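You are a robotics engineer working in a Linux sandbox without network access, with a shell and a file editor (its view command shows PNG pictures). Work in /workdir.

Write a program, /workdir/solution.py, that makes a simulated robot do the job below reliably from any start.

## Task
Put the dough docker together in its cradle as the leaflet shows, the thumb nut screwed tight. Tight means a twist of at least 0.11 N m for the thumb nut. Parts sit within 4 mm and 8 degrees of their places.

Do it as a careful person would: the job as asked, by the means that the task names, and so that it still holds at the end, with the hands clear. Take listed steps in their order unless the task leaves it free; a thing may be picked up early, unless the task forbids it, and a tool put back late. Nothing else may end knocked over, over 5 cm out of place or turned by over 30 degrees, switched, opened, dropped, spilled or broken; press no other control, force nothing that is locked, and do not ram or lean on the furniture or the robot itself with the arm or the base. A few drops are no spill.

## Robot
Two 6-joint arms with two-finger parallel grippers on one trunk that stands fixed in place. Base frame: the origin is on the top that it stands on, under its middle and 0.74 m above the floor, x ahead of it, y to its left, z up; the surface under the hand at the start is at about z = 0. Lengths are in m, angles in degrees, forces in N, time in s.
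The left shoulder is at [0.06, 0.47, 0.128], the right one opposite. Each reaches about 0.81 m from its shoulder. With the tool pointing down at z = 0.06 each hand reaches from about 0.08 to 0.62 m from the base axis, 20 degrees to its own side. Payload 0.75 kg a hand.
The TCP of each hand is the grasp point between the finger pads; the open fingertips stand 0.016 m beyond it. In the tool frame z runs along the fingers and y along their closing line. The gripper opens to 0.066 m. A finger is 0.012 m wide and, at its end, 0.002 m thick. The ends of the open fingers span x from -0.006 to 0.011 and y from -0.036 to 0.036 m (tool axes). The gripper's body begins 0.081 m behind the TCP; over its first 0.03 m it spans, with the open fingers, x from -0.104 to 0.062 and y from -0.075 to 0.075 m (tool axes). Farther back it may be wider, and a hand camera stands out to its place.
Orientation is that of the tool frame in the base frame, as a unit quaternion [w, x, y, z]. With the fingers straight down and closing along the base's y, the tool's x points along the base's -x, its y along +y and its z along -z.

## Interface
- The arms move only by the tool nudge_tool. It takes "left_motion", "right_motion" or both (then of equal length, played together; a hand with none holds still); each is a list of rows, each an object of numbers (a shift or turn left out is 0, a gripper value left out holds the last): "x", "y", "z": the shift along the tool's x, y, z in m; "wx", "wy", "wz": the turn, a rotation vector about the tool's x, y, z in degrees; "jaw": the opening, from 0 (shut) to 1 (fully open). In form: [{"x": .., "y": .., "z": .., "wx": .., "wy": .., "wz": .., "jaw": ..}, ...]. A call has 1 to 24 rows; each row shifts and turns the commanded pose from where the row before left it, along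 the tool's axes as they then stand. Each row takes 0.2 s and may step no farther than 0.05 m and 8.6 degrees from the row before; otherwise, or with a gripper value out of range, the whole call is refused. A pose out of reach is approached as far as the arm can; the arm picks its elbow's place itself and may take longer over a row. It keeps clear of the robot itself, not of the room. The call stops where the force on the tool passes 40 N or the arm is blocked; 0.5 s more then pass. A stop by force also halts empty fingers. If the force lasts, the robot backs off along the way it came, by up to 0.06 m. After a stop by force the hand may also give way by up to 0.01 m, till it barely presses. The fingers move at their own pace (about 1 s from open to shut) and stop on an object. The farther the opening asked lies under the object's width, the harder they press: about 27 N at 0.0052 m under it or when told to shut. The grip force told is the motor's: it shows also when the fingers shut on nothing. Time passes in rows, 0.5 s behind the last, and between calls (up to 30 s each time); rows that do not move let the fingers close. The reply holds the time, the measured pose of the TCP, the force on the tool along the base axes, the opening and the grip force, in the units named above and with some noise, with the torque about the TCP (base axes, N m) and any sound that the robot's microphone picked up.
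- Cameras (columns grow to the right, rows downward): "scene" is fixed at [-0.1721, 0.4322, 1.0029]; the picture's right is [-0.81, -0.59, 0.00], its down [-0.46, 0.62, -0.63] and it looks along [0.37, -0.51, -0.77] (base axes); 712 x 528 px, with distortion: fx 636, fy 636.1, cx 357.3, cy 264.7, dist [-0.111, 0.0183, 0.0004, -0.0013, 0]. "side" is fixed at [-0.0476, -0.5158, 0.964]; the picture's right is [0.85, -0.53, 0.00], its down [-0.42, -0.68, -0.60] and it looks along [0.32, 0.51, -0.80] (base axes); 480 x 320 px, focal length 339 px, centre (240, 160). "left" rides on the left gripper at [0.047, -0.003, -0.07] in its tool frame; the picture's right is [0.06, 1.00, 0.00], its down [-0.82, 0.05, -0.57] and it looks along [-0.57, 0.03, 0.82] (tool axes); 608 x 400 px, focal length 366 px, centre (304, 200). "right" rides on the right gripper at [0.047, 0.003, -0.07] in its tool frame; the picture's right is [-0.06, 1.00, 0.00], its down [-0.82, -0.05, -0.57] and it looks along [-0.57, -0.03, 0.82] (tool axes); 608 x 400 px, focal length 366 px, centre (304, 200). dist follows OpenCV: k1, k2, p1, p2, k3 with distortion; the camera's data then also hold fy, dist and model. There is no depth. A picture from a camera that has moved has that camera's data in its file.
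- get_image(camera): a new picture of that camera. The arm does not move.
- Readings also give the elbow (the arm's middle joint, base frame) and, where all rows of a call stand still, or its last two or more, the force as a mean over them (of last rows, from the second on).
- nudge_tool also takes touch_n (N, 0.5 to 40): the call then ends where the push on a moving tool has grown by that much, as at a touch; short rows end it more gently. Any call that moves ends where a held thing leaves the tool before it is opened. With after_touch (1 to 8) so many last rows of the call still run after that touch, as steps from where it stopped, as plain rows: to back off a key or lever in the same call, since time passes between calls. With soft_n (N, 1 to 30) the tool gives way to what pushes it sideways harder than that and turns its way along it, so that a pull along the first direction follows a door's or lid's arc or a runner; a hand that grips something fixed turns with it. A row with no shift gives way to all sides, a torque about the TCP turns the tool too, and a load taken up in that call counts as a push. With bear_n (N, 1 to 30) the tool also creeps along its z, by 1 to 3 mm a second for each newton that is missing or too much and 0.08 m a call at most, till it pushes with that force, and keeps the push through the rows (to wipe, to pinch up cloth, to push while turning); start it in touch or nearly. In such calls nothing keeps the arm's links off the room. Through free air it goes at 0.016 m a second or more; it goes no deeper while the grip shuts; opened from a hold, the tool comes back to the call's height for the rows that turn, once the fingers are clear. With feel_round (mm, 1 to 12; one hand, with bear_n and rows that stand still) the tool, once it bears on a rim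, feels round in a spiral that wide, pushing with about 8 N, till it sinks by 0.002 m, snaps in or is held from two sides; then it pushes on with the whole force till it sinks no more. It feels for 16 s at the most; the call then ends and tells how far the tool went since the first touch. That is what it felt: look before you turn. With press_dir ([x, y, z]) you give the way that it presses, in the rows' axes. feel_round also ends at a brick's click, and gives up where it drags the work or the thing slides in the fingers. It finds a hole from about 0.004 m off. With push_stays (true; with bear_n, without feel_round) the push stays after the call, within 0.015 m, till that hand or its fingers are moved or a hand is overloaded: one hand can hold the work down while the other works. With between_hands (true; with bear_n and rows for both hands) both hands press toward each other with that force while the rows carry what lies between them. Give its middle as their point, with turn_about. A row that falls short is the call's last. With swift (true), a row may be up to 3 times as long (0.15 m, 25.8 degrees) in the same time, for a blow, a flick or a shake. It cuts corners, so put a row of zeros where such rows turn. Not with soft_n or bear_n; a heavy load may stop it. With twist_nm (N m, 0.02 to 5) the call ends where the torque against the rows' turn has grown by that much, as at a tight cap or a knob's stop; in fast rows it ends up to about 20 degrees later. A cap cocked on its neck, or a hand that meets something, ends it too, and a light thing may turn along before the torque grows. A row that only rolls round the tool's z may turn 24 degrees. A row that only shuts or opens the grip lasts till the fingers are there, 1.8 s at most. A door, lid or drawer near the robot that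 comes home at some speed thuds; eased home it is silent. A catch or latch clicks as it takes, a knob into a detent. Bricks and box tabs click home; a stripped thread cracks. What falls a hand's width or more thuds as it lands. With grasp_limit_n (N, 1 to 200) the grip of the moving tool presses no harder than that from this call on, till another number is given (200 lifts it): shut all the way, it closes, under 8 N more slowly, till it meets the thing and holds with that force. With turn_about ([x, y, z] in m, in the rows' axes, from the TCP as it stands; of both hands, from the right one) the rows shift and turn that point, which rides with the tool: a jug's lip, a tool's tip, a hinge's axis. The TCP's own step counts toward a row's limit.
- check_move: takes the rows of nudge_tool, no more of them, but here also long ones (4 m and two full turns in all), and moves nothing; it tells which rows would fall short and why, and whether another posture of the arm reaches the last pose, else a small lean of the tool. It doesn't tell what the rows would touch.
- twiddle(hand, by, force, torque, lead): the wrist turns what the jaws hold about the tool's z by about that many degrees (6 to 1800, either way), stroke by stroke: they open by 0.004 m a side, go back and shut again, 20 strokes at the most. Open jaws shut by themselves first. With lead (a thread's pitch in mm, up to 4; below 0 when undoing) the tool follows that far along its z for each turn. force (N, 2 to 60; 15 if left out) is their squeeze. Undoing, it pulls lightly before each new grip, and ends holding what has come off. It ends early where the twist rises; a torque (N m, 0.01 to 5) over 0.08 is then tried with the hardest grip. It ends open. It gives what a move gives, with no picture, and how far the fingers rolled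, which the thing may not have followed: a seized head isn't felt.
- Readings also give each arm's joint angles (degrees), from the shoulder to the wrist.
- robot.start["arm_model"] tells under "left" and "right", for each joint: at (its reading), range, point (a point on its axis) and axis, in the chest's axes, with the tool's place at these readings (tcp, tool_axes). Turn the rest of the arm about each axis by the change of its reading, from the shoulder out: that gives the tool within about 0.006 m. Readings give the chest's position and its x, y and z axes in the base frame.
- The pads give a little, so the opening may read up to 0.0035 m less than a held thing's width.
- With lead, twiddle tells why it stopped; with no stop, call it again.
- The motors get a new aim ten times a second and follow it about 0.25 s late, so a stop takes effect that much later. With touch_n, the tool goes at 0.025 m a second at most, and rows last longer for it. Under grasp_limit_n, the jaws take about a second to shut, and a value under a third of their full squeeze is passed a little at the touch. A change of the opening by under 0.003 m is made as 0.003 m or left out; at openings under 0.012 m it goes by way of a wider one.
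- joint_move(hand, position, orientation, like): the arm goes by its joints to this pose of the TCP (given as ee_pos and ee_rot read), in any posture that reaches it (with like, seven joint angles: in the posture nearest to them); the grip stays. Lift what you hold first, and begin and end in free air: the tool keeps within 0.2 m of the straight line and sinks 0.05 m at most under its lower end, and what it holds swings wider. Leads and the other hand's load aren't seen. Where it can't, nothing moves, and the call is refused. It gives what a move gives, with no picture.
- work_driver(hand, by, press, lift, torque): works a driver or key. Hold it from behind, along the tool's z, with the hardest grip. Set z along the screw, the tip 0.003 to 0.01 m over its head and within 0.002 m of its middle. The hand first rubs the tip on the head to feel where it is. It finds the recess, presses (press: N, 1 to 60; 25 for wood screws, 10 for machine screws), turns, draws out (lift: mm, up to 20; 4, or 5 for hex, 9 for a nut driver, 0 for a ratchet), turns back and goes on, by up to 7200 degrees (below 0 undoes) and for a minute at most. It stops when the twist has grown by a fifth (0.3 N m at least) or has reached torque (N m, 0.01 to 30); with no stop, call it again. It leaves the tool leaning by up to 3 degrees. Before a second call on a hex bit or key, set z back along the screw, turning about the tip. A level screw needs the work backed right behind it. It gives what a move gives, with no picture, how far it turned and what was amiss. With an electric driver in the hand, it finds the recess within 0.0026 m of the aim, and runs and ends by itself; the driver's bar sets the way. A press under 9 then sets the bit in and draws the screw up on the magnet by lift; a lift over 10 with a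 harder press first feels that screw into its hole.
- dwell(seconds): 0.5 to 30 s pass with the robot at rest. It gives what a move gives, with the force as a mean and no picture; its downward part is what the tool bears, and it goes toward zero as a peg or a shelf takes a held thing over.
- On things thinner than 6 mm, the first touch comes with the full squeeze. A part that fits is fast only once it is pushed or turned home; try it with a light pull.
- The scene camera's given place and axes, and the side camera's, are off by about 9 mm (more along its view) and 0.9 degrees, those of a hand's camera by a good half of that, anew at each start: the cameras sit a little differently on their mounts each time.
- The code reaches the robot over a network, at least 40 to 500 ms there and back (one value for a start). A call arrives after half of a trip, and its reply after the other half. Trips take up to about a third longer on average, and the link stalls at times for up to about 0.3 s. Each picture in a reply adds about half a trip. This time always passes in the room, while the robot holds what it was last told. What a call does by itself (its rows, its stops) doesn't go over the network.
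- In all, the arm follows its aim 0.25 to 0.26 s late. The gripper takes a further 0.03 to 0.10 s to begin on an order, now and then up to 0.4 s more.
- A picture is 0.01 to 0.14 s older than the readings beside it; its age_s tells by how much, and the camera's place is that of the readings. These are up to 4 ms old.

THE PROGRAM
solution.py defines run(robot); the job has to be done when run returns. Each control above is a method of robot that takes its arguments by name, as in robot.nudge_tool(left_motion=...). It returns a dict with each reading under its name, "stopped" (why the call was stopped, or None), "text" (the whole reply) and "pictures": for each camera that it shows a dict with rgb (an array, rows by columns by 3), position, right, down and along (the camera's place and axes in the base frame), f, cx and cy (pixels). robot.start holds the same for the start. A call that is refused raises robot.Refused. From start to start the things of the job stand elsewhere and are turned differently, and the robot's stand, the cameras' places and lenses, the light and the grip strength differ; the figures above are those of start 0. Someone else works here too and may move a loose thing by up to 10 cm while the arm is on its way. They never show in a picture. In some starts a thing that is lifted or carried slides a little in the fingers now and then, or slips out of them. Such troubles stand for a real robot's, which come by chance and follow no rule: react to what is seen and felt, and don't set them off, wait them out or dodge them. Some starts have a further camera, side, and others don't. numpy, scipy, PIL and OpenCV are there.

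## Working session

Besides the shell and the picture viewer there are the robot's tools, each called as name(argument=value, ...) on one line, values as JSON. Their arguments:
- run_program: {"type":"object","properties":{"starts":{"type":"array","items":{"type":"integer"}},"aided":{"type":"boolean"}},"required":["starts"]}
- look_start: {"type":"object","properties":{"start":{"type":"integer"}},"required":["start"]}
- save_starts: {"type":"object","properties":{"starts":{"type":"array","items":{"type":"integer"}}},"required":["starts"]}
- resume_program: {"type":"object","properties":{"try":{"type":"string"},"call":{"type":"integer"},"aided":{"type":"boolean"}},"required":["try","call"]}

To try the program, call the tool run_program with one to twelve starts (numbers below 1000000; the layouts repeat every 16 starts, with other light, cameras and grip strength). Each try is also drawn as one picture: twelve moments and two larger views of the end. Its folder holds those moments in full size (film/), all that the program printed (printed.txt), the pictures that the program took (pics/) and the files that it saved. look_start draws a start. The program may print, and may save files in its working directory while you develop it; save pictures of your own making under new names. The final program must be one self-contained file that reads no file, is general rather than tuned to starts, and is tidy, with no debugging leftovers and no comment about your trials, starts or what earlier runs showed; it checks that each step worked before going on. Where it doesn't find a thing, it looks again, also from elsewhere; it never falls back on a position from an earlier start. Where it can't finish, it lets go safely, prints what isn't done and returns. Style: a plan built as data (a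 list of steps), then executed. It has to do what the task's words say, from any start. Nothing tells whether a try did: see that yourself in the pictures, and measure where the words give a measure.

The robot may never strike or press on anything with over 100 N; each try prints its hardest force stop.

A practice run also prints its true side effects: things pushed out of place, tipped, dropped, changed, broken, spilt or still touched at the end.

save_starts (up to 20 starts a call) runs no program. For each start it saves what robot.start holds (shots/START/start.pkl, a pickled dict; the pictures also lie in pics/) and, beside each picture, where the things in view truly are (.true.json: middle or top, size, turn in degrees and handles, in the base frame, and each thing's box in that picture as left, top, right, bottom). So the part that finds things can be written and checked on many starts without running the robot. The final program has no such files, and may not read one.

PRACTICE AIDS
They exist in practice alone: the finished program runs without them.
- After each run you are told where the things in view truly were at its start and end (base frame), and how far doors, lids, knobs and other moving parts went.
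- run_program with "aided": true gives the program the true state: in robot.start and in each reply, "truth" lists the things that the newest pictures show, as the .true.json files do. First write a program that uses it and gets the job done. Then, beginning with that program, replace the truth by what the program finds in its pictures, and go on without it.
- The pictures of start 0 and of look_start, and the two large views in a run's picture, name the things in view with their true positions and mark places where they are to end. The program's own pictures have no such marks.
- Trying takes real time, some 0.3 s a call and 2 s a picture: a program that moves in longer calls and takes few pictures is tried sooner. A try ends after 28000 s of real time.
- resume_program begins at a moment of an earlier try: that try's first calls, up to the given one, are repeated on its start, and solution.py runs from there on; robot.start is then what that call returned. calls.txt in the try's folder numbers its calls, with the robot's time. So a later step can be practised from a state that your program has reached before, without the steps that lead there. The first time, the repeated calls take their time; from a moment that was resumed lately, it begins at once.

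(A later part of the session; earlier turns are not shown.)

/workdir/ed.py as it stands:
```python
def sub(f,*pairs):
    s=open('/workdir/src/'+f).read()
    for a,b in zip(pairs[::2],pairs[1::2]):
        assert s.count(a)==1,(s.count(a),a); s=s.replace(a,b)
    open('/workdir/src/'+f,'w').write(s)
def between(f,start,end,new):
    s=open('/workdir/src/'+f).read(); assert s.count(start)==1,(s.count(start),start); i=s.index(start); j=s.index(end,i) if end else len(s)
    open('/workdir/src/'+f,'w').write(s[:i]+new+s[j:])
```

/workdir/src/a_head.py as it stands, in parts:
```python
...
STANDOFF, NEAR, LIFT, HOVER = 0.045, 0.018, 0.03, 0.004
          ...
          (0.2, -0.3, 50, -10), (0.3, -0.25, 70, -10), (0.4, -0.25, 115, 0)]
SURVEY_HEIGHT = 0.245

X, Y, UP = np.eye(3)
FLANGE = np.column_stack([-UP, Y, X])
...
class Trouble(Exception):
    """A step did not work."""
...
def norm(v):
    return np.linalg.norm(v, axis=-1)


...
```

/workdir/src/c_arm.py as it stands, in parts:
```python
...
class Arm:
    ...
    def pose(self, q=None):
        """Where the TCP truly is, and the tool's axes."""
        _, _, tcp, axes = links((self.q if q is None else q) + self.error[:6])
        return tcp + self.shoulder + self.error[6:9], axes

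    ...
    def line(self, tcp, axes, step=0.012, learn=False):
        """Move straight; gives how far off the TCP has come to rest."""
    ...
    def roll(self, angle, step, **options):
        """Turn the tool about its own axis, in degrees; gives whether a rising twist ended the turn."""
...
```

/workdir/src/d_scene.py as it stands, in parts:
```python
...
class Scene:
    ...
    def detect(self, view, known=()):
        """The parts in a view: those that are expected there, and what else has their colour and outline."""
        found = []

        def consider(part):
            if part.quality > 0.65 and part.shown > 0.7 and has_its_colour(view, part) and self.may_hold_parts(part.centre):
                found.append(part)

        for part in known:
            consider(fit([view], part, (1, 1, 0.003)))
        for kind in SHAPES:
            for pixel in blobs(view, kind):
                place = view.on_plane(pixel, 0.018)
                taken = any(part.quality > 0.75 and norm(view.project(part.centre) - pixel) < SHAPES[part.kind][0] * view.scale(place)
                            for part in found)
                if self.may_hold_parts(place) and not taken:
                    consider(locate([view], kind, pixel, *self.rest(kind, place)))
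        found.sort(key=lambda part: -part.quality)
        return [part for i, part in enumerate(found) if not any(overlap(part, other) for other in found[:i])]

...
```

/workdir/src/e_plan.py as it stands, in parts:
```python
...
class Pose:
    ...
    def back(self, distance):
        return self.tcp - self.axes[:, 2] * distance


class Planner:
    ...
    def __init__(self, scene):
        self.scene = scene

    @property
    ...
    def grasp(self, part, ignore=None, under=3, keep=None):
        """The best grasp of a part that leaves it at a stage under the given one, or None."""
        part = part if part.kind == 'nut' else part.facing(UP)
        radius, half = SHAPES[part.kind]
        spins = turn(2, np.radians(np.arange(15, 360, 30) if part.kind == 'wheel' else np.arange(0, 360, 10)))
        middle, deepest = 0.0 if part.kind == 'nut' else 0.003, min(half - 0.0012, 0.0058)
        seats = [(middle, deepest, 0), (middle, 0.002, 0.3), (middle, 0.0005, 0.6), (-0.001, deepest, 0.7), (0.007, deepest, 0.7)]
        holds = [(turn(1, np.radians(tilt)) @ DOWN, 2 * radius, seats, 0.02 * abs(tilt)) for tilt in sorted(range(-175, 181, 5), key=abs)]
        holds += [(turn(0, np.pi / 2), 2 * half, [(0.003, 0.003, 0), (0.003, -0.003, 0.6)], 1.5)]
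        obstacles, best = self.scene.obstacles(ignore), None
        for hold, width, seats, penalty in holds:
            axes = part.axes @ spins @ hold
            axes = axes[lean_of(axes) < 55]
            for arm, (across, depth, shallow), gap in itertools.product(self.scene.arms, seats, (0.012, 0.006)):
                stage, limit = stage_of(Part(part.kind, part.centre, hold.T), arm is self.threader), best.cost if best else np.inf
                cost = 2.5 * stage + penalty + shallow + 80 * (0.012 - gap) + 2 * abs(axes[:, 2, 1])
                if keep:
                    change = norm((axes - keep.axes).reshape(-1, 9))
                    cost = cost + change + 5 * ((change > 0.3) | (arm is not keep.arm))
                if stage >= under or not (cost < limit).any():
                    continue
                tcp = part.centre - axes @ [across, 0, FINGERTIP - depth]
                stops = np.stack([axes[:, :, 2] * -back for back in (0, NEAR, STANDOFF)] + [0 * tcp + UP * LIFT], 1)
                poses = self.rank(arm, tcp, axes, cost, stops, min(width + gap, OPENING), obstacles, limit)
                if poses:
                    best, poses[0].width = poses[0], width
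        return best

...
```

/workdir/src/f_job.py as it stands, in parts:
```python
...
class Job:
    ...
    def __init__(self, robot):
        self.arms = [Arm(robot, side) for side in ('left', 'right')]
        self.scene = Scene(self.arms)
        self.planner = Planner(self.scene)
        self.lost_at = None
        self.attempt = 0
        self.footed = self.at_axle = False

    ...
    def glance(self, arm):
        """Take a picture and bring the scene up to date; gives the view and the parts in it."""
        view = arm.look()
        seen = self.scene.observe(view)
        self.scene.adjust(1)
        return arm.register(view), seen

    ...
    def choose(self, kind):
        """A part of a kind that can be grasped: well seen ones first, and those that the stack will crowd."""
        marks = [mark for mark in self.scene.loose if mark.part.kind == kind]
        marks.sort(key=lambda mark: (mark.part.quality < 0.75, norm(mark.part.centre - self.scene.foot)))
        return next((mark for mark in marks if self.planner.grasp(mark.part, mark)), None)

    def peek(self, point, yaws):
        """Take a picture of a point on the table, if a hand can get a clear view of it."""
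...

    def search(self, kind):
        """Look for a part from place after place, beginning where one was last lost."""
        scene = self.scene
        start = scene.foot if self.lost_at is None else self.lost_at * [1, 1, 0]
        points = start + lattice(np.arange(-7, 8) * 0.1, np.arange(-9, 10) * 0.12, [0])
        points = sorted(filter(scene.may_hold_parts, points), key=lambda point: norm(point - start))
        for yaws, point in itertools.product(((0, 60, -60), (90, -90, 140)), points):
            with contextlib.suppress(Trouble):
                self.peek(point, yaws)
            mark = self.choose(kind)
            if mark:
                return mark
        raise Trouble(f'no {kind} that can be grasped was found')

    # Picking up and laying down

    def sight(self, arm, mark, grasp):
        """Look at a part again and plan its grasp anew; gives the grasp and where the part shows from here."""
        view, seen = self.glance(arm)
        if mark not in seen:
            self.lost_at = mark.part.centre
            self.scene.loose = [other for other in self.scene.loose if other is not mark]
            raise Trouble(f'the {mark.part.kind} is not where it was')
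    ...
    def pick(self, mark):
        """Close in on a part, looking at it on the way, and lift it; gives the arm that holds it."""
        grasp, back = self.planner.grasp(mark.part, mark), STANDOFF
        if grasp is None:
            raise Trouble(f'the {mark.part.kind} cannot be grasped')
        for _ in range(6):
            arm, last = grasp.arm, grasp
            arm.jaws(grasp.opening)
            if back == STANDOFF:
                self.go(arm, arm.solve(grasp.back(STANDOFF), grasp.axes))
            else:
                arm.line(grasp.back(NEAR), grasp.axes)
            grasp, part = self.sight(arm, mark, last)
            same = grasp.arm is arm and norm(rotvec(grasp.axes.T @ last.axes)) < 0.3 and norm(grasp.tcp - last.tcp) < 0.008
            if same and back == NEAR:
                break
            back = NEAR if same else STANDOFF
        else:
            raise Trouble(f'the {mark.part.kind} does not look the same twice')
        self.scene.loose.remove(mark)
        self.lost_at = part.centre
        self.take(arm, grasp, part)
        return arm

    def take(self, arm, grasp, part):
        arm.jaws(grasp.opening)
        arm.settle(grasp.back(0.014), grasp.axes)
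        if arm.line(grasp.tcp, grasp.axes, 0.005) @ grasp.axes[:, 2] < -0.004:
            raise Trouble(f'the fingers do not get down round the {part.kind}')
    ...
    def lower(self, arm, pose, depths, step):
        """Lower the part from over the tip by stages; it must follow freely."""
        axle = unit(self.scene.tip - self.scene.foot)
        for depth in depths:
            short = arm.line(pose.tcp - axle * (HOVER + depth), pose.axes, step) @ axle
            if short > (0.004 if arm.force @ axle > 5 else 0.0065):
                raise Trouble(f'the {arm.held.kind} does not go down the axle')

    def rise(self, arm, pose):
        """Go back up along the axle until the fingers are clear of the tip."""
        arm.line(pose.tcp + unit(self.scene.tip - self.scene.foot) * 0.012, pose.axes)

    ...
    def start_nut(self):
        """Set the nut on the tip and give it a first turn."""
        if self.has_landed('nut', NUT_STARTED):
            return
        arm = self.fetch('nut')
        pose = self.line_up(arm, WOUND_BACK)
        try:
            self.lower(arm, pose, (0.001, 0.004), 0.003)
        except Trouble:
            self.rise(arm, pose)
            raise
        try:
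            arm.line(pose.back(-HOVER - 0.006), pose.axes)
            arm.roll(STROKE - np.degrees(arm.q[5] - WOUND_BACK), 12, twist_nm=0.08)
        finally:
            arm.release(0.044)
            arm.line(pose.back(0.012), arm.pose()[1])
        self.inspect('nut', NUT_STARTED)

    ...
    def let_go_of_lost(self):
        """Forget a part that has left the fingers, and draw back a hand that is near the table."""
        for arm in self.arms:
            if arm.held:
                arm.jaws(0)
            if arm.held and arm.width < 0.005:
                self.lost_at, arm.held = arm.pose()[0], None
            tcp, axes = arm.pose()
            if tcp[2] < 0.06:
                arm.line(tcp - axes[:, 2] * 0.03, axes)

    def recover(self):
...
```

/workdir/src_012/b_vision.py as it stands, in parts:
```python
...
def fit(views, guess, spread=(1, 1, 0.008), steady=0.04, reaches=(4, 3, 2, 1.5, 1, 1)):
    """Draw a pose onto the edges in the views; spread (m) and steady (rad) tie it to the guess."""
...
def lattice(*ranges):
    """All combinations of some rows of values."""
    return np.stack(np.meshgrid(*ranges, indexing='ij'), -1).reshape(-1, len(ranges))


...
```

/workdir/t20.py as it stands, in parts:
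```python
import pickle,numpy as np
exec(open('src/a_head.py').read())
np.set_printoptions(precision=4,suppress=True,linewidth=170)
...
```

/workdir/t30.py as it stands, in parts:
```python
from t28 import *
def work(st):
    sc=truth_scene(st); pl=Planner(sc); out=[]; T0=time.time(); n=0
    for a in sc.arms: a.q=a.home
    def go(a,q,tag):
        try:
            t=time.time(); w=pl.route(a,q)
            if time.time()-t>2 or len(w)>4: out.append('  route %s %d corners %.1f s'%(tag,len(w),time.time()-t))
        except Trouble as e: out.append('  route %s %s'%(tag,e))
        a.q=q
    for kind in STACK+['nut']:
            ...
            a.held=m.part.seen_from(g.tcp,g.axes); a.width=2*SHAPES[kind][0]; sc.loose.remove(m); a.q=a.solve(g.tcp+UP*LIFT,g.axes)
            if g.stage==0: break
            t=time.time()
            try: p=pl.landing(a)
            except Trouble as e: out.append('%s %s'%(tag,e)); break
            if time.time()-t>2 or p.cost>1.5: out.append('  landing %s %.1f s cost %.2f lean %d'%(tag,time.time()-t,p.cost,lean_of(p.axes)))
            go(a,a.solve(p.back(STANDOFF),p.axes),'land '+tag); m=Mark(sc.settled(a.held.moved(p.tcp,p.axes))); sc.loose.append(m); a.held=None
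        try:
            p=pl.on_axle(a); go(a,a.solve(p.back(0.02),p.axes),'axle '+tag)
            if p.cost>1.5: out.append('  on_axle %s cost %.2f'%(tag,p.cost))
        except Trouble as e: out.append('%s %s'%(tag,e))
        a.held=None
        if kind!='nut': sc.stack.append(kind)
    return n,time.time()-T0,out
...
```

```bash
cd /workdir && export OMP_NUM_THREADS=1 OPENBLAS_NUM_THREADS=1 && cp -r src src_013 && cat > e1.py <<'E'
from ed import *
sub('f_job.py',
"""            self.lower(arm, pose, (0.001, 0.004), 0.003)
        except Trouble:
            self.rise(arm, pose)
            raise
        try:
            arm.line(pose.back(-HOVER - 0.006), pose.axes)
            arm.roll(""",
"""            self.lower(arm, pose, (0.001, 0.004), 0.003)
            if arm.line(pose.back(-HOVER - 0.006), pose.axes)[2] > 0.0052:
                raise Trouble('the nut does not sink onto the tip')
        except Trouble:
            self.rise(arm, pose)
            raise
        try:
            arm.roll(""",
"""        self.attempt = 0
""","""        self.attempt = self.vain_searches = 0
""",
"""        self.lost_at = part.centre
        self.take(arm, grasp, part)
        return arm
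""","""        self.lost_at = part.centre
        try:
            self.take(arm, grasp, part)
        except Trouble:
            self.planner.failed.append(grasp)
            raise
        return arm
""",
"""                arm.line(tcp - axes[:, 2] * 0.03, axes)
""","""                arm.line(tcp - axes[:, 2] * STANDOFF, axes)
                self.glance(arm)
""")
between('f_job.py','    def search(self, kind):','    # Picking up and laying down','''    def search(self, kind):
        """Look for a part from place after place, beginning where one was last lost, and from a new side each time."""
        scene = self.scene
        start = scene.foot if self.lost_at is None else self.lost_at * [1, 1, 0]
        points = start + lattice(np.arange(-7, 8) * 0.1, np.arange(-9, 10) * 0.12, [0])
        points = sorted(filter(scene.may_hold_parts, points), key=lambda point: norm(point - start))
        doubtful = [mark.part.centre for mark in scene.loose if mark.part.kind == kind]
        for yaws, point in itertools.product(SEARCH_YAWS[self.vain_searches:][:1], doubtful + points):
            with contextlib.suppress(Trouble):
                self.peek(point, yaws)
            mark = self.choose(kind)
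            if mark:
                return mark
        self.vain_searches += 1
        raise Trouble(f'no {kind} that can be grasped was found')

''')
sub('a_head.py',"SURVEY_HEIGHT = 0.245\n","SURVEY_HEIGHT = 0.245\nSEARCH_YAWS = [(0, 60, -60), (90, -90, 140), (-90, -140, 30), (45, -45, 180), (-30, 120, -120)]\n")
sub('e_plan.py',"        self.scene = scene\n","        self.scene, self.failed = scene, []\n",
"""                if keep:
""","""                for failed in self.failed:
                    if norm(failed.tcp - part.centre) < 0.025:
                        cost = cost + (norm((axes - failed.axes).reshape(-1, 9)) < 0.8)
                if keep:
""")
sub('d_scene.py',"""        for part in known:
            consider(fit([view], part, (1, 1, 0.003)))
""","""        for part in known:
            consider(fit([view], part, (1, 1, 0.003)))
        expected = list(found)
""","found.sort(key=lambda part: -part.quality)","found.sort(key=lambda part: -part.quality - 0.1 * (part in expected))")
E
python e1.py && sed -i 's/g\.stage/stg(g,m)/g' t30.py && sed -i 's/^def work(st):/def stg(g,m): return stage_of(m.part.seen_from(g.tcp,g.axes),g.arm is PL[0].threader)\nPL=[0]\ndef work(st):/; s/pl=Planner(sc); out/pl=PL[0]=Planner(sc); out/; s/pl.on_axle(a)/pl.on_axle(a,0)/' t30.py && (time python t30.py) 2>&1 | tail -70
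```

```text
layout 0 16 grasps 3.9 s
layout 1 19 grasps 5.7 s
layout 2 19 grasps 11.0 s
    spacer [ 0.531 -0.045  0.005] left cost 4.74 stage 1 lean 35
layout 3 16 grasps 9.6 s
    spacer [ 0.153 -0.071  0.01 ] right cost 5.16 stage 1 lean 14
      landing spacer [ 0.153 -0.071  0.01 ] 0.2 s cost 2.41 lean 53
    bush [ 0.374 -0.184  0.019] right cost 2.86 stage 0 lean 4
    nut [ 0.465 -0.192  0.014] right cost 4.81 stage 1 lean 10
      landing nut [ 0.465 -0.192  0.014] 0.1 s cost 3.25 lean 36
layout 4 19 grasps 9.0 s
layout 5 18 grasps 9.8 s
    spacer [0.296 0.017 0.019] right cost 2.77 stage 0 lean 4
layout 6 18 grasps 8.8 s
    spacer [0.343 0.003 0.019] right cost 1.85 stage 0 lean 4
layout 7 19 grasps 16.7 s
    spacer [0.288 0.023 0.019] right cost 2.80 stage 0 lean 4
    bush [ 0.422 -0.087  0.019] right cost 2.19 stage 0 lean 4
layout 8 18 grasps 7.8 s
    wheel [0.274 0.101 0.019] right cost 2.38 stage 0 lean 4
layout 9 16 grasps 3.2 s
layout 10 20 grasps 13.1 s
    spacer [0.391 0.022 0.019] right cost 1.75 stage 0 lean 4
layout 11 19 grasps 8.5 s
layout 12 18 grasps 7.8 s
layout 13 21 grasps 9.0 s
layout 14 18 grasps 4.7 s
layout 15 23 grasps 14.9 s

real	1m21.199s
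user	2m23.287s
sys	0m0.242s
```

```bash
cd /workdir && python build.py dev && python -c "import ast;ast.parse(open('solution.py').read())" && cat build.py
```

```text
1744 lines
"""build.py [dev [extra.py]] -> solution.py"""
import glob,sys
text='\n\n\n'.join(open(f).read().strip('\n') for f in sorted(glob.glob('/workdir/src/[a-y]_*.py')))+'\n'
if len(sys.argv)>1:
    text+='\n\n'+open('/workdir/devlog.py').read()
    for f in sys.argv[2:]: text+='\n\n'+open(f).read()
open('/workdir/solution.py','w').write(text); compile(text,'solution.py','exec'); print(text.count('\n'),'lines')
```

run_program(starts=[17,20,23,24,25,26,29,30,18,28,19,27], aided=true)

```text
start 17: the program ran to its end; ended at 1376 s after 756 calls; force stops 0; side effects: none; picture: runs/014_start17/film.png
truly, at the start (base frame, m): end bush middle [0.212, 0.028, 0.019], turned 64.0 degrees; pin wheel middle [0.232, 0.219, 0.019], turned -107.0 degrees; wheel spacer middle [0.254, 0.12, 0.019], turned 39.0 degrees; pin wheel middle [0.355, 0.165, 0.019], turned -69.0 degrees; wheel spacer middle [0.463, -0.34, 0.005], turned -79.0 degrees; pin wheel middle [0.448, 0.153, 0.019], turned 46.0 degrees; wheel spacer middle [0.309, 0.239, 0.019], turned 123.0 degrees; pin wheel middle [0.23, -0.324, 0.018], turned 6.0 degrees; wheel spacer middle [0.485, -0.09, 0.019], turned 22.0 degrees; pin wheel middle [0.355, -0.245, 0.019], turned -27.0 degrees; wheel spacer middle [0.361, 0.034, 0.019], turned 97.0 degrees; pin wheel middle [0.478, -0.231, 0.019], turned -85.0 degrees; end bush middle [0.455, -0.169, 0.019], turned -153.0 degrees; thumb nut middle [0.377, -0.143, 0.023], turned 118.0 degrees; docker frame middle [0.381, -0.04, 0.095], turned -90.0 degrees; docker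 board middle [0.355, -0.04, 0.054], turned -90.0 degrees
truly, at the end (base frame, m): end bush middle [0.285, -0.039, 0.038], turned 62.0 degrees; pin wheel middle [0.285, -0.038, 0.107], turned -120.0 degrees; pin wheel middle [0.284, -0.039, 0.048], turned -115.0 degrees; pin wheel middle [0.285, -0.038, 0.088], turned -30.0 degrees; wheel spacer middle [0.285, -0.037, 0.117], turned 59.0 degrees; pin wheel middle [0.285, -0.037, 0.147], turned 33.0 degrees; pin wheel middle [0.285, -0.038, 0.068], turned -29.0 degrees; pin wheel middle [0.286, -0.037, 0.127], turned -29.0 degrees; end bush middle [0.285, -0.037, 0.157], turned -125.0 degrees; thumb nut middle [0.285, -0.037, 0.173], turned -63.0 degrees; napkin middle [0.361, -0.508, 0.02], its own corners [[0.351, -0.414, 0.0], [0.222, -0.522, 0.023], [0.448, -0.651, 0.0], [0.469, -0.529, 0.005]], 40% lying open
thread part 12, a wheel: the wheel is not where it was
The dough docker is assembled.

start 20: the program ran to its end; ended at 1466 s after 727 calls; force stops 0; side effects: none; picture: runs/014_start20/film.png
truly, at the start (base frame, m): end bush middle [0.22, -0.158, 0.019], turned 119.0 degrees; pin wheel middle [0.219, 0.158, 0.019], turned 17.0 degrees; wheel spacer middle [0.176, -0.037, 0.005], turned -176.0 degrees; pin wheel middle [0.355, 0.165, 0.019], turned -69.0 degrees; wheel spacer middle [0.434, -0.329, 0.011], turned -23.0 degrees; pin wheel middle [0.465, 0.122, 0.019], turned -56.0 degrees; wheel spacer middle [0.316, 0.008, 0.019], turned 136.0 degrees; pin wheel middle [0.344, -0.345, 0.009], turned 155.0 degrees; wheel spacer middle [0.458, -0.104, 0.019], turned -76.0 degrees; pin wheel middle [0.355, -0.245, 0.019], turned -27.0 degrees; wheel spacer middle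 [0.407, -0.146, 0.019], turned 11.0 degrees; pin wheel middle [0.451, -0.209, 0.019], turned -177.0 degrees; end bush middle [0.481, 0.047, 0.019], turned 75.0 degrees; thumb nut middle [0.379, -0.099, 0.023], turned -139.0 degrees; docker frame middle [0.381, -0.04, 0.095], turned -90.0 degrees; docker board middle [0.355, -0.04, 0.054], turned -90.0 degrees
truly, at the end (base frame, m): end bush middle [0.285, -0.039, 0.038], turned 123.0 degrees; pin wheel middle [0.284, -0.039, 0.048], turned -31.0 degrees; wheel spacer middle [0.285, -0.038, 0.137], turned -156.0 degrees; pin wheel middle [0.285, -0.039, 0.068], turned -119.0 degrees; wheel spacer middle [0.285, -0.038, 0.117], turned 115.0 degrees; pin wheel middle [0.285, -0.039, 0.127], turned -89.0 degrees; wheel spacer middle [0.285, -0.039, 0.058], turned -92.0 degrees; pin wheel middle [0.285, -0.038, 0.147], turned 151.0 degrees; wheel spacer middle [0.285, -0.038, 0.097], turned -105.0 degrees; pin wheel middle [0.285, -0.038, 0.088], turned -29.0 degrees; wheel spacer middle [0.285, -0.038, 0.078], turned 23.0 degrees; pin wheel middle [0.285, -0.038, 0.107], turned -119.0 degrees; end bush middle [0.285, -0.038, 0.157], turned 106.0 degrees; thumb nut middle [0.285, -0.038, 0.173], turned -17.0 degrees; napkin middle [0.361, -0.507, 0.018], its own corners [[0.35, -0.413, 0.0], [0.222, -0.521, 0.023], [0.446, -0.652, 0.0], [0.499, -0.512, 0.004]], 41% lying open
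thread part 9, a spacer: the spacer is not where it was
The dough docker is assembled.

start 23: the program ran to its end; ended at 1307 s after 736 calls; force stops 0; side effects: none; picture: runs/014_start23/film.png
truly, at the start (base frame, m): end bush middle [0.26, 0.069, 0.019], turned -163.0 degrees; pin wheel middle [0.204, 0.235, 0.016], turned -176.0 degrees; wheel spacer middle [0.232, -0.025, 0.019], turned 51.0 degrees; pin wheel middle [0.355, 0.165, 0.019], turned -69.0 degrees; wheel spacer middle [0.288, 0.023, 0.019], turned -109.0 degrees; pin wheel middle [0.485, 0.189, 0.019], turned -78.0 degrees; wheel spacer middle [0.331, 0.003, 0.019], turned -22.0 degrees; pin wheel middle [0.244, -0.343, 0.01], turned -101.0 degrees; wheel spacer middle [0.403, -0.133, 0.019], turned 4.0 degrees; pin wheel middle [0.355, -0.245, 0.019], turned -27.0 degrees; wheel spacer middle [0.497, -0.094, 0.019], turned -50.0 degrees; pin wheel middle [0.474, -0.208, 0.019], turned -52.0 degrees; end bush middle [0.422, -0.087, 0.019], turned 178.0 degrees; thumb nut middle [0.341, -0.16, 0.023], turned 36.0 degrees; docker frame middle [0.381, -0.04, 0.095], turned -90.0 degrees; docker board middle [0.355, -0.04, 0.054], turned -90.0 degrees
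truly, at the end (base frame, m): end bush middle [0.284, -0.038, 0.157], turned 135.0 degrees; pin wheel middle [0.284, -0.039, 0.107], turned -119.0 degrees; pin wheel middle [0.284, -0.039, 0.068], turned -120.0 degrees; pin wheel middle [0.284, -0.039, 0.127], turned -151.0 degrees; wheel spacer middle [0.285, -0.039, 0.078], turned 132.0 degrees; pin wheel middle [0.284, -0.039, 0.147], turned 59.0 degrees; wheel spacer middle [0.284, -0.04, 0.117], turned 27.0 degrees; pin wheel middle [0.284, -0.04, 0.048], turned -32.0 degrees; wheel spacer middle [0.284, -0.038, 0.137], turned -83.0 degrees; pin wheel middle [0.284, -0.039, 0.088], turned -32.0 degrees; end bush middle [0.284, -0.04, 0.038], turned 172.0 degrees; thumb nut middle [0.284, -0.039, 0.173], turned -159.0 degrees; napkin middle [0.361, -0.508, 0.02], its own corners [[0.351, -0.415, 0.0], [0.222, -0.522, 0.023], [0.447, -0.651, 0.0], [0.469, -0.529, 0.005]], 40% lying open
thread part 1, a bush: the bush is not where it was
thread part 8, a wheel: the wheel is not where it was
The dough docker is assembled.

start 24: the program ran to its end; ended at 1337 s after 768 calls; force stops 0; side effects: none; picture: runs/014_start24/film.png
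truly, at the start (base frame, m): end bush middle [0.218, -0.12, 0.019], turned 135.0 degrees; pin wheel middle [0.274, 0.101, 0.019], turned 79.0 degrees; wheel spacer middle [0.263, 0.04, 0.019], turned 178.0 degrees; pin wheel middle [0.375, 0.089, 0.019], turned 157.0 degrees; wheel spacer middle [0.288, -0.13, 0.019], turned -43.0 degrees; pin wheel middle [0.463, 0.164, 0.019], turned -180.0 degrees; wheel spacer middle [0.326, -0.089, 0.019], turned -169.0 degrees; pin wheel middle [0.165, -0.249, 0.005], turned 6.0 degrees; wheel spacer middle [0.375, -0.116, 0.019], turned -112.0 degrees; pin wheel middle [0.359, -0.259, 0.019], turned -113.0 degrees; wheel spacer middle [0.499, 0.025, 0.019], turned -142.0 degrees; pin wheel middle [0.469, -0.252, 0.019], turned -14.0 degrees; end bush middle [0.446, 0.039, 0.019], turned 63.0 degrees; thumb nut middle [0.372, -0.17, 0.023], turned -171.0 degrees; docker frame middle [0.381, -0.04, 0.095], turned -90.0 degrees; docker board middle [0.355, -0.04, 0.054], turned -90.0 degrees
truly, at the end (base frame, m): end bush middle [0.284, -0.039, 0.038], turned 99.0 degrees; pin wheel middle [0.285, -0.039, 0.048], turned 29.0 degrees; wheel spacer middle [0.285, -0.038, 0.078], turned 178.0 degrees; pin wheel middle [0.285, -0.039, 0.068], turned 90.0 degrees; wheel spacer middle [0.284, -0.038, 0.097], turned -44.0 degrees; pin wheel middle [0.285, -0.038, 0.127], turned 151.0 degrees; wheel spacer middle [0.285, -0.039, 0.058], turned 168.0 degrees; pin wheel middle [0.285, -0.038, 0.107], turned 30.0 degrees; wheel spacer middle [0.284, -0.038, 0.117], turned -98.0 degrees; pin wheel middle [0.285, -0.038, 0.088], turned -89.0 degrees; wheel spacer middle [0.285, -0.038, 0.137], turned -166.0 degrees; pin wheel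 middle [0.285, -0.038, 0.147], turned 31.0 degrees; end bush middle [0.285, -0.037, 0.157], turned 91.0 degrees; thumb nut middle [0.285, -0.037, 0.173], turned 2.0 degrees; napkin middle [0.361, -0.508, 0.02], its own corners [[0.351, -0.414, 0.0], [0.222, -0.522, 0.023], [0.448, -0.651, 0.0], [0.469, -0.529, 0.005]], 40% lying open
thread part 1, a bush: the right arm stopped: stopped in row 12 (right hand): the held thing left the tool; the commanded pose is now the measured one
thread part 1, a bush: the bush is not where it was
The dough docker is assembled.

start 25: the program ran to its end; ended at 1294 s after 730 calls; force stops 0; side effects: none; picture: runs/014_start25/film.png
truly, at the start (base frame, m): end bush middle [0.211, -0.209, 0.019], turned -98.0 degrees; pin wheel middle [0.188, 0.061, 0.01], turned 140.0 degrees; wheel spacer middle [0.176, -0.017, 0.005], turned 38.0 degrees; pin wheel middle [0.377, -0.034, 0.019], turned 8.0 degrees; wheel spacer middle [0.296, -0.231, 0.019], turned -39.0 degrees; pin wheel middle [0.404, 0.064, 0.019], turned -113.0 degrees; wheel spacer middle [0.287, 0.174, 0.005], turned 106.0 degrees; pin wheel middle [0.242, -0.328, 0.019], turned 103.0 degrees; wheel spacer middle [0.492, -0.226, 0.019], turned -80.0 degrees; pin wheel middle [0.355, -0.345, 0.019], turned -27.0 degrees; wheel spacer middle [0.487, -0.051, 0.019], turned -52.0 degrees; pin wheel middle [0.494, -0.302, 0.019], turned -157.0 degrees; end bush middle [0.402, -0.201, 0.019], turned -86.0 degrees; thumb nut middle [0.416, -0.261, 0.023], turned 133.0 degrees; docker frame middle [0.381, -0.14, 0.095], turned -90.0 degrees; napkin middle [0.361, -0.608, 0.02], its own corners [[0.351, -0.514, 0.0], [0.222, -0.622, 0.023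], [0.448, -0.751, 0.0], [0.469, -0.629, 0.005]], 40% lying open
truly, at the end (base frame, m): end bush middle [0.285, -0.139, 0.038], turned -112.0 degrees; pin wheel middle [0.285, -0.139, 0.088], turned 178.0 degrees; wheel spacer middle [0.286, -0.139, 0.078], turned 22.0 degrees; pin wheel middle [0.285, -0.139, 0.048], turned -1.0 degrees; wheel spacer middle [0.286, -0.139, 0.058], turned -29.0 degrees; pin wheel middle [0.286, -0.139, 0.107], turned -151.0 degrees; wheel spacer middle [0.286, -0.139, 0.137], turned 73.0 degrees; pin wheel middle [0.285, -0.139, 0.068], turned 119.0 degrees; wheel spacer middle [0.286, -0.139, 0.117], turned -50.0 degrees; pin wheel middle [0.286, -0.139, 0.147], turned -30.0 degrees; wheel spacer middle [0.286, -0.139, 0.097], turned -21.0 degrees; pin wheel middle [0.286, -0.139, 0.127], turned -150.0 degrees; end bush middle [0.286, -0.139, 0.157], turned -100.0 degrees; thumb nut middle [0.286, -0.139, 0.173], turned -47.0 degrees; napkin middle [0.361, -0.608, 0.02], its own corners [[0.351, -0.514, 0.0], [0.222, -0.622, 0.023], [0.448, -0.751, 0.0], [0.469, -0.629, 0.005]], 40% lying open; docker frame middle [0.381, -0.14, 0.095], turned -90.0 degrees
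thread part 6, a wheel: the wheel is not where it was
The dough docker is assembled.

start 26: the program ran to its end; ended at 1326 s after 762 calls; force stops 0; side effects: none; picture: runs/014_start26/film.png
truly, at the start (base frame, m): end bush middle [0.225, 0.039, 0.019], turned -82.0 degrees; pin wheel middle [0.226, 0.215, 0.019], turned 27.0 degrees; wheel spacer middle [0.165, -0.014, 0.005], turned 25.0 degrees; pin wheel middle [0.355, 0.165, 0.019], turned -69.0 degrees; wheel spacer middle [0.419, -0.333, 0.005], turned -134.0 degrees; pin wheel middle [0.481, 0.168, 0.019], turned -142.0 degrees; wheel spacer middle [0.307, -0.001, 0.019], turned 106.0 degrees; pin wheel middle [0.198, -0.319, 0.014], turned -125.0 degrees; wheel spacer middle [0.439, 0.014, 0.019], turned 170.0 degrees; pin wheel middle [0.359, -0.222, 0.019], turned 162.0 degrees; wheel spacer middle [0.391, 0.022, 0.019], turned -90.0 degrees; pin wheel middle [0.452, -0.238, 0.019], turned 93.0 degrees; end bush middle [0.49, 0.041, 0.019], turned 126.0 degrees; thumb nut middle [0.496, -0.167, 0.023], turned 153.0 degrees; docker frame middle [0.381, -0.04, 0.095], turned -90.0 degrees; docker board middle [0.355, -0.04, 0.054], turned -90.0 degrees
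truly, at the end (base frame, m): end bush middle [0.285, -0.039, 0.038], turned -83.0 degrees; pin wheel middle [0.285, -0.038, 0.107], turned 0.0 degrees; wheel spacer middle [0.285, -0.038, 0.078], turned 8.0 degrees; pin wheel middle [0.285, -0.039, 0.068], turned -119.0 degrees; wheel spacer middle [0.285, -0.037, 0.137], turned -157.0 degrees; pin wheel middle [0.285, -0.037, 0.127], turned -179.0 degrees; wheel spacer middle [0.285, -0.039, 0.058], turned -117.0 degrees; pin wheel middle [0.285, -0.037, 0.147], turned -59.0 degrees; pin wheel middle [0.285, -0.039, 0.048], turned -180.0 degrees; wheel spacer middle [0.285, -0.038, 0.097], turned 50.0 degrees; pin wheel middle [0.285, -0.038, 0.088], turned 121.0 degrees; end bush middle [0.285, -0.037, 0.157], turned 66.0 degrees; thumb nut middle [0.285, -0.037, 0.173], turned -22.0 degrees; napkin middle [0.361, -0.508, 0.02], its own corners [[0.351, -0.415, 0.0], [0.222, -0.522, 0.023], [0.447, -0.651, 0.0], [0.469, -0.529, 0.005]], 40% lying open
thread part 11, a spacer: the spacer is not where it was
The dough docker is assembled.

start 29: the program ran to its end; ended at 1282 s after 737 calls; force stops 0; side effects: none; picture: runs/014_start29/film.png
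truly, at the start (base frame, m): end bush middle [0.218, 0.084, 0.019], turned -97.0 degrees; pin wheel middle [0.225, 0.174, 0.019], turned -137.0 degrees; wheel spacer middle [0.218, -0.135, 0.019], turned -50.0 degrees; pin wheel middle [0.355, 0.165, 0.019], turned -69.0 degrees; wheel spacer middle [0.312, 0.058, 0.019], turned -170.0 degrees; pin wheel middle [0.448, 0.144, 0.019], turned 41.0 degrees; wheel spacer middle [0.286, 0.237, 0.019], turned 5.0 degrees; pin wheel middle [0.199, -0.207, 0.014], turned -148.0 degrees; wheel spacer middle [0.443, -0.08, 0.019], turned 171.0 degrees; pin wheel middle [0.37, -0.214, 0.019], turned 173.0 degrees; wheel spacer middle [0.482, 0.007, 0.019], turned -123.0 degrees; pin wheel middle [0.462, -0.264, 0.019], turned -149.0 degrees; end bush middle [0.365, 0.018, 0.019], turned 78.0 degrees; thumb nut middle [0.397, 0.062, 0.023], turned -175.0 degrees; docker frame middle [0.381, -0.04, 0.095], turned -90.0 degrees; docker board middle [0.355, -0.04, 0.054], turned -90.0 degrees
truly, at the end (base frame, m): end bush middle [0.285, -0.038, 0.157], turned -122.0 degrees; pin wheel middle [0.285, -0.039, 0.107], turned -179.0 degrees; pin wheel middle [0.285, -0.039, 0.088], turned -148.0 degrees; wheel spacer middle [0.285, -0.039, 0.058], turned 172.0 degrees; pin wheel middle [0.285, -0.039, 0.127], turned -30.0 degrees; wheel spacer middle [0.285, -0.038, 0.137], turned -42.0 degrees; pin wheel middle [0.285, -0.039, 0.048], turned 90.0 degrees; wheel spacer middle [0.285, -0.039, 0.097], turned 138.0 degrees; pin wheel middle [0.285, -0.039, 0.068], turned -178.0 degrees; wheel spacer middle [0.285, -0.039, 0.117], turned -162.0 degrees; pin wheel middle [0.285, -0.039, 0.147], turned -90.0 degrees; end bush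 middle [0.285, -0.039, 0.038], turned -156.0 degrees; thumb nut middle [0.285, -0.039, 0.173], turned -83.0 degrees; napkin middle [0.361, -0.508, 0.02], its own corners [[0.351, -0.415, 0.0], [0.222, -0.522, 0.023], [0.447, -0.651, 0.0], [0.469, -0.529, 0.005]], 40% lying open
The dough docker is assembled.

start 30: the program ran to its end; ended at 1285 s after 734 calls; force stops 0; side effects: none; picture: runs/014_start30/film.png
truly, at the start (base frame, m): end bush middle [0.193, -0.137, 0.005], turned -44.0 degrees; pin wheel middle [0.222, 0.175, 0.019], turned -42.0 degrees; wheel spacer middle [0.196, 0.025, 0.005], turned -9.0 degrees; pin wheel middle [0.355, 0.115, 0.019], turned -69.0 degrees; wheel spacer middle [0.286, -0.16, 0.019], turned 18.0 degrees; pin wheel middle [0.49, 0.121, 0.019], turned -157.0 degrees; wheel spacer middle [0.333, 0.011, 0.019], turned 75.0 degrees; pin wheel middle [0.211, -0.349, 0.019], turned 26.0 degrees; wheel spacer middle [0.367, -0.039, 0.019], turned 12.0 degrees; pin wheel middle [0.355, -0.295, 0.019], turned -27.0 degrees; wheel spacer middle [0.436, -0.151, 0.019], turned 15.0 degrees; pin wheel middle [0.372, -0.2, 0.019], turned -60.0 degrees; end bush middle [0.499, 0.024, 0.019], turned 60.0 degrees; thumb nut middle [0.473, -0.219, 0.023], turned 32.0 degrees; docker frame middle [0.381, -0.09, 0.095], turned -90.0 degrees; docker board middle [0.355, -0.09, 0.054], turned -90.0 degrees
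truly, at the end (base frame, m): end bush middle [0.285, -0.089, 0.038], turned 28.0 degrees; pin wheel middle [0.285, -0.09, 0.127], turned -62.0 degrees; wheel spacer middle [0.284, -0.09, 0.117], turned 50.0 degrees; pin wheel middle [0.285, -0.09, 0.068], turned -62.0 degrees; wheel spacer middle [0.285, -0.089, 0.058], turned 27.0 degrees; pin wheel middle [0.284, -0.09, 0.147], turned -151.0 degrees; wheel spacer middle [0.285, -0.09, 0.097], turned 74.0 degrees; pin wheel middle [0.284, -0.09, 0.107], turned 59.0 degrees; wheel spacer middle [0.284, -0.09, 0.078], turned 145.0 degrees; pin wheel middle [0.284, -0.09, 0.088], turned -2.0 degrees; wheel spacer middle [0.284, -0.09, 0.137], turned -11.0 degrees; pin wheel middle [0.284, -0.09, 0.048], turned -62.0 degrees; end bush middle [0.284, -0.09, 0.157], turned 5.0 degrees; thumb nut middle [0.285, -0.09, 0.173], turned -148.0 degrees; napkin middle [0.361, -0.558, 0.02], its own corners [[0.351, -0.465, 0.0], [0.222, -0.572, 0.023], [0.447, -0.701, 0.0], [0.469, -0.579, 0.005]], 40% lying open; docker frame middle [0.38, -0.09, 0.095], turned -90.0 degrees
The dough docker is assembled.

start 18: the program ran to its end; ended at 1423 s after 815 calls; force stops 0; side effects: none; picture: runs/014_start18/film.png
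truly, at the start (base frame, m): end bush middle [0.23, -0.094, 0.019], turned -16.0 degrees; pin wheel middle [0.226, 0.16, 0.019], turned -149.0 degrees; wheel spacer middle [0.162, -0.126, 0.005], turned 115.0 degrees; pin wheel middle [0.355, 0.115, 0.019], turned -69.0 degrees; wheel spacer middle [0.284, -0.203, 0.019], turned -140.0 degrees; pin wheel middle [0.374, 0.027, 0.019], turned -73.0 degrees; wheel spacer middle [0.303, 0.041, 0.019], turned -53.0 degrees; pin wheel middle [0.239, -0.393, 0.01], turned -65.0 degrees; wheel spacer middle [0.495, -0.235, 0.019], turned 78.0 degrees; pin wheel middle [0.443, -0.173, 0.019], turned -2.0 degrees; wheel spacer middle [0.531, -0.045, 0.005], turned -61.0 degrees; pin wheel middle [0.349, -0.251, 0.019], turned -155.0 degrees; end bush middle [0.339, -0.146, 0.019], turned 13.0 degrees; thumb nut middle [0.499, 0.027, 0.023], turned 151.0 degrees; docker frame middle [0.381, -0.09, 0.095], turned -90.0 degrees; docker board middle [0.355, -0.09, 0.054], turned -90.0 degrees
truly, at the end (base frame, m): end bush middle [0.286, -0.089, 0.038], turned -82.0 degrees; pin wheel middle [0.286, -0.088, 0.107], turned -154.0 degrees; wheel spacer middle [0.286, -0.088, 0.078], turned 97.0 degrees; pin wheel middle [0.287, -0.087, 0.147], turned 58.0 degrees; pin wheel middle [0.286, -0.089, 0.048], turned -91.0 degrees; wheel spacer middle [0.286, -0.088, 0.097], turned -61.0 degrees; pin wheel middle [0.286, -0.087, 0.127], turned 57.0 degrees; pin wheel middle [0.286, -0.088, 0.088], turned -32.0 degrees; wheel spacer middle [0.286, -0.088, 0.117], turned -100.0 degrees; pin wheel middle [0.286, -0.088, 0.068], turned -155.0 degrees; end bush middle [0.287, -0.087, 0.157], turned 60.0 degrees; thumb nut middle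 [0.286, -0.087, 0.173], turned 105.0 degrees; napkin middle [0.361, -0.558, 0.02], its own corners [[0.351, -0.465, 0.0], [0.222, -0.572, 0.023], [0.447, -0.701, 0.0], [0.469, -0.579, 0.005]], 40% lying open; docker frame middle [0.381, -0.089, 0.095], turned -91.0 degrees
thread part 8, a wheel: the wheel is not where it was
thread part 9, a spacer: the fingers do not get down round the spacer
start the thumb nut: the fingers do not get down round the nut
start the thumb nut: the nut does not go down the axle
The dough docker is assembled.

start 28: the program ran to its end; ended at 1367 s after 712 calls; force stops 0; side effects: none; picture: runs/014_start28/film.png
truly, at the start (base frame, m): end bush middle [0.221, -0.243, 0.019], turned 85.0 degrees; pin wheel middle [0.295, -0.081, 0.019], turned 83.0 degrees; wheel spacer middle [0.164, -0.166, 0.005], turned -113.0 degrees; pin wheel middle [0.358, 0.011, 0.019], turned 135.0 degrees; wheel spacer middle [0.282, -0.183, 0.019], turned -62.0 degrees; pin wheel middle [0.481, 0.083, 0.019], turned 36.0 degrees; wheel spacer middle [0.244, 0.138, 0.019], turned -68.0 degrees; pin wheel middle [0.226, -0.379, 0.019], turned 24.0 degrees; wheel spacer middle [0.438, -0.006, 0.019], turned -96.0 degrees; pin wheel middle [0.355, -0.345, 0.019], turned -27.0 degrees; wheel spacer middle [0.477, -0.014, 0.019], turned -69.0 degrees; pin wheel middle [0.479, -0.332, 0.019], turned 116.0 degrees; end bush middle [0.473, -0.09, 0.019], turned -8.0 degrees; thumb nut middle [0.479, -0.223, 0.023], turned 12.0 degrees; docker frame middle [0.381, -0.14, 0.095], turned -90.0 degrees; docker board middle [0.355, -0.14, 0.054], turned -90.0 degrees
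truly, at the end (base frame, m): end bush middle [0.285, -0.14, 0.038], turned 97.0 degrees; pin wheel middle [0.285, -0.14, 0.048], turned 180.0 degrees; wheel spacer middle [0.284, -0.14, 0.078], turned -122.0 degrees; pin wheel middle [0.285, -0.14, 0.068], turned 119.0 degrees; wheel spacer middle [0.285, -0.14, 0.058], turned 23.0 degrees; pin wheel middle [0.284, -0.141, 0.147], turned -1.0 degrees; wheel spacer middle [0.284, -0.141, 0.137], turned -76.0 degrees; pin wheel middle [0.284, -0.141, 0.107], turned 30.0 degrees; wheel spacer middle [0.284, -0.141, 0.097], turned -78.0 degrees; pin wheel middle [0.284, -0.141, 0.088], turned -1.0 degrees; pin wheel middle [0.285, -0.141, 0.127], turned 149.0 degrees; end bush middle [0.285, -0.141, 0.157], turned 149.0 degrees; thumb nut middle [0.285, -0.141, 0.173], turned 144.0 degrees; napkin middle [0.361, -0.608, 0.02], its own corners [[0.351, -0.514, 0.0], [0.222, -0.622, 0.023], [0.448, -0.751, 0.0], [0.469, -0.629, 0.005]], 40% lying open; docker frame middle [0.38, -0.14, 0.095], turned -90.0 degrees; docker board middle [0.355, -0.14, 0.054], turned -90.0 degrees
thread part 12, a wheel: the left arm stopped: stopped in row 8 (left hand): the held thing left the tool; the commanded pose is now the measured one
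The dough docker is assembled.

start 19: the program ran to its end; ended at 1368 s after 759 calls; force stops 0; side effects: none; picture: runs/014_start19/film.png
truly, at the start (base frame, m): end bush middle [0.141, -0.152, 0.005], turned 64.0 degrees; pin wheel middle [0.195, 0.102, 0.019], turned -39.0 degrees; wheel spacer middle [0.153, -0.071, 0.01], turned 89.0 degrees; pin wheel middle [0.305, 0.065, 0.019], turned -69.0 degrees; wheel spacer middle [0.281, -0.08, 0.019], turned 106.0 degrees; pin wheel middle [0.375, -0.041, 0.019], turned 126.0 degrees; wheel spacer middle [0.266, -0.214, 0.019], turned 172.0 degrees; pin wheel middle [0.203, -0.327, 0.019], turned 176.0 degrees; wheel spacer middle [0.478, -0.046, 0.005], turned 21.0 degrees; pin wheel middle [0.3, -0.324, 0.019], turned 151.0 degrees; wheel spacer middle [0.449, -0.339, 0.019], turned -48.0 degrees; pin wheel middle [0.389, -0.268, 0.019], turned 87.0 degrees; end bush middle [0.374, -0.184, 0.019], turned -49.0 degrees; thumb nut middle [0.465, -0.192, 0.014], turned 91.0 degrees; napkin middle [0.311, -0.608, 0.02], its own corners [[0.301, -0.514, 0.0], [0.172, -0.622, 0.023], [0.398, -0.751, 0.0], [0.419, -0.629, 0.005]], 40% lying open; docker frame middle [0.331, -0.14, 0.095], turned -90.0 degrees
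truly, at the end (base frame, m): end bush middle [0.236, -0.139, 0.038], turned -44.0 degrees; pin wheel middle [0.236, -0.138, 0.147], turned -30.0 degrees; pin wheel middle [0.236, -0.139, 0.127], turned -60.0 degrees; wheel spacer middle [0.236, -0.139, 0.058], turned -100.0 degrees; pin wheel middle [0.236, -0.139, 0.048], turned 117.0 degrees; wheel spacer middle [0.236, -0.139, 0.078], turned 171.0 degrees; pin wheel middle [0.236, -0.139, 0.068], turned -178.0 degrees; wheel spacer middle [0.236, -0.138, 0.117], turned 47.0 degrees; pin wheel middle [0.236, -0.139, 0.088], turned 154.0 degrees; wheel spacer middle [0.236, -0.138, 0.137], turned -14.0 degrees; pin wheel middle [0.236, -0.138, 0.107], turned 121.0 degrees; end bush middle [0.236, -0.138, 0.157], turned 14.0 degrees; thumb nut middle [0.236, -0.139, 0.173], turned -8.0 degrees; napkin middle [0.311, -0.608, 0.02], its own corners [[0.301, -0.514, 0.0], [0.172, -0.622, 0.023], [0.398, -0.751, 0.0], [0.419, -0.629, 0.005]], 40% lying open; docker frame middle [0.331, -0.14, 0.095], turned -90.0 degrees; docker board middle [0.305, -0.14, 0.054], turned -90.0 degrees
thread part 1, a bush: the bush is not where it was
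thread part 7, a spacer: the spacer is not where it was
thread part 12, a wheel: the wheel does not go down the axle
thread part 13, a bush: the fingers did not close on the bush
start the thumb nut: the nut is not where it was
start the thumb nut: the nut is not where it was
start the thumb nut: the nut is not where it was
start the thumb nut: the nut is not where it was
The dough docker is assembled.

start 27: the program ran to its end; ended at 1308 s after 742 calls; force stops 0; side effects: none; picture: runs/014_start27/film.png
truly, at the start (base frame, m): end bush middle [0.165, 0.012, 0.005], turned -91.0 degrees; pin wheel middle [0.224, 0.191, 0.019], turned 109.0 degrees; wheel spacer middle [0.19, 0.123, 0.005], turned -146.0 degrees; pin wheel middle [0.472, 0.117, 0.019], turned -163.0 degrees; wheel spacer middle [0.334, 0.106, 0.019], turned 101.0 degrees; pin wheel middle [0.494, 0.196, 0.019], turned -88.0 degrees; wheel spacer middle [0.289, 0.223, 0.019], turned -176.0 degrees; pin wheel middle [0.254, -0.251, 0.019], turned 162.0 degrees; wheel spacer middle [0.436, -0.036, 0.019], turned 55.0 degrees; pin wheel middle [0.374, -0.195, 0.019], turned -132.0 degrees; wheel spacer middle [0.352, 0.055, 0.019], turned 101.0 degrees; pin wheel middle [0.478, -0.176, 0.019], turned -20.0 degrees; end bush middle [0.494, -0.052, 0.019], turned 143.0 degrees; thumb nut middle [0.364, 0.168, 0.023], turned -106.0 degrees; docker frame middle [0.381, 0.01, 0.095], turned -90.0 degrees; docker board middle [0.355, 0.01, 0.054], turned -90.0 degrees
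truly, at the end (base frame, m): end bush middle [0.285, 0.01, 0.038], turned -59.0 degrees; pin wheel middle [0.285, 0.01, 0.048], turned 117.0 degrees; wheel spacer middle [0.285, 0.009, 0.097], turned 173.0 degrees; pin wheel middle [0.285, 0.009, 0.147], turned 179.0 degrees; wheel spacer middle [0.285, 0.009, 0.078], turned 85.0 degrees; pin wheel middle [0.285, 0.009, 0.127], turned -122.0 degrees; wheel spacer middle [0.285, 0.009, 0.137], turned 164.0 degrees; pin wheel middle [0.285, 0.009, 0.088], turned -121.0 degrees; wheel spacer middle [0.285, 0.009, 0.117], turned 53.0 degrees; pin wheel middle [0.285, 0.01, 0.068], turned -152.0 degrees; wheel spacer middle [0.285, 0.01, 0.058], turned 128.0 degrees; pin wheel middle [0.285, 0.009, 0.107], turned 59.0 degrees; end bush middle [0.285, 0.009, 0.157], turned 161.0 degrees; thumb nut middle [0.285, 0.009, 0.173], turned -26.0 degrees; napkin middle [0.361, -0.458, 0.02], its own corners [[0.351, -0.364, 0.0], [0.222, -0.472, 0.023], [0.448, -0.601, 0.0], [0.469, -0.479, 0.005]], 40% lying open
thread part 4, a wheel: the wheel is not where it was
start the thumb nut: the nut is not where it was
The dough docker is assembled.
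```

```bash
cd /workdir && for r in runs/014_*; do echo "== $r $(tail -1 $r/log.txt)"; grep -E 'TROUBLE|SEARCH|SOUND|REFUSED' $r/log.txt | cut -c1-150; grep twist $r/log.txt | awk '{printf "%s ",$4}'; echo; done
```

```text
== runs/014_start17  756  1376s END cpu 40 s pictures 165
 573  1045s TROUBLE the wheel is not where it was
 734  1345s TROUBLE the right arm stopped: stopped in row 12 (right hand): the torque grew by the amount asked; the commanded pose is now the measured
0.168 0.220 
== runs/014_start18  815  1423s END cpu 63 s pictures 186
 305   518s TROUBLE the wheel is not where it was
 402   700s TROUBLE the fingers do not get down round the spacer
 510   858s SEARCH wheel
 640  1112s TROUBLE the fingers do not get down round the nut
 689  1200s TROUBLE the nut does not go down the axle
 768  1357s TROUBLE the right arm stopped: stopped in row 15 (right hand): the torque grew by the amount asked; the commanded pose is now the measured
0.063 0.170 0.093 0.243 
== runs/014_start19  759  1368s END cpu 95 s pictures 186
  40   100s TROUBLE the bush is not where it was
 242   440s TROUBLE the spacer is not where it was
 473   812s TROUBLE the wheel does not go down the axle
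 507   862s TROUBLE the fingers did not close on the bush
 561   963s TROUBLE the nut is not where it was
 561   963s SEARCH nut
 571   986s TROUBLE the nut is not where it was
 571   986s SEARCH nut
 581  1010s TROUBLE the nut is not where it was
 581  1010s SEARCH nut
 591  1032s TROUBLE the nut is not where it was
 742  1345s TROUBLE the right arm stopped: stopped in row 15 (right hand): the torque grew by the amount asked; the commanded pose is now the measured
0.215 
== runs/014_start20  727  1466s END cpu 56 s pictures 163
 390   797s TROUBLE the spacer is not where it was
 700  1426s TROUBLE the right arm stopped: stopped in row 13 (right hand): the torque grew by the amount asked; the commanded pose is now the measured
0.167 0.193 0.215 
== runs/014_start23  736  1307s END cpu 60 s pictures 165
  42   112s TROUBLE the bush is not where it was
 346   627s TROUBLE the wheel is not where it was
 706  1257s TROUBLE the right arm stopped: stopped in row 14 (right hand): the torque grew by the amount asked; the commanded pose is now the measured
0.206 
== runs/014_start24  768  1337s END cpu 47 s pictures 171
  50   119s TROUBLE the right arm stopped: stopped in row 12 (right hand): the held thing left the tool; the commanded pose is now the measured one
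  88   198s TROUBLE the bush is not where it was
 727  1276s TROUBLE the right arm stopped: stopped in row 13 (right hand): the torque grew by the amount asked; the commanded pose is now the measured
0.144 0.182 0.239 
== runs/014_start25  730  1294s END cpu 44 s pictures 167
 217   368s TROUBLE the wheel is not where it was
 492   813s SEARCH wheel
 709  1267s TROUBLE the right arm stopped: stopped in row 14 (right hand): the torque grew by the amount asked; the commanded pose is now the measured
0.197 0.210 
== runs/014_start26  762  1326s END cpu 57 s pictures 169
 524   921s TROUBLE the spacer is not where it was
 735  1292s TROUBLE the right arm stopped: stopped in row 14 (right hand): the torque grew by the amount asked; the commanded pose is now the measured
0.177 0.187 0.220 
== runs/014_start27  742  1308s END cpu 60 s pictures 162
 142   266s TROUBLE the wheel is not where it was
 629  1101s TROUBLE the nut is not where it was
 726  1284s TROUBLE the left arm stopped: stopped in row 18 (left hand): the torque grew by the amount asked; the commanded pose is now the measured o
0.237 
== runs/014_start28  712  1367s END cpu 42 s pictures 160
 491   929s TROUBLE the left arm stopped: stopped in row 8 (left hand): the held thing left the tool; the commanded pose is now the measured one
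 492   930s SEARCH wheel
 654  1261s TROUBLE the right arm stopped: stopped in row 14 (right hand): the torque grew by the amount asked; the commanded pose is now the measured
0.183 0.215 
== runs/014_start29  737  1282s END cpu 51 s pictures 166
 720  1259s TROUBLE the right arm stopped: stopped in row 15 (right hand): the torque grew by the amount asked; the commanded pose is now the measured
0.207 
== runs/014_start30  734  1285s END cpu 38 s pictures 161
 673  1184s TROUBLE the right arm stopped: stopped in row 14 (right hand): the torque grew by the amount asked; the commanded pose is now the measured
0.187 0.212 
```

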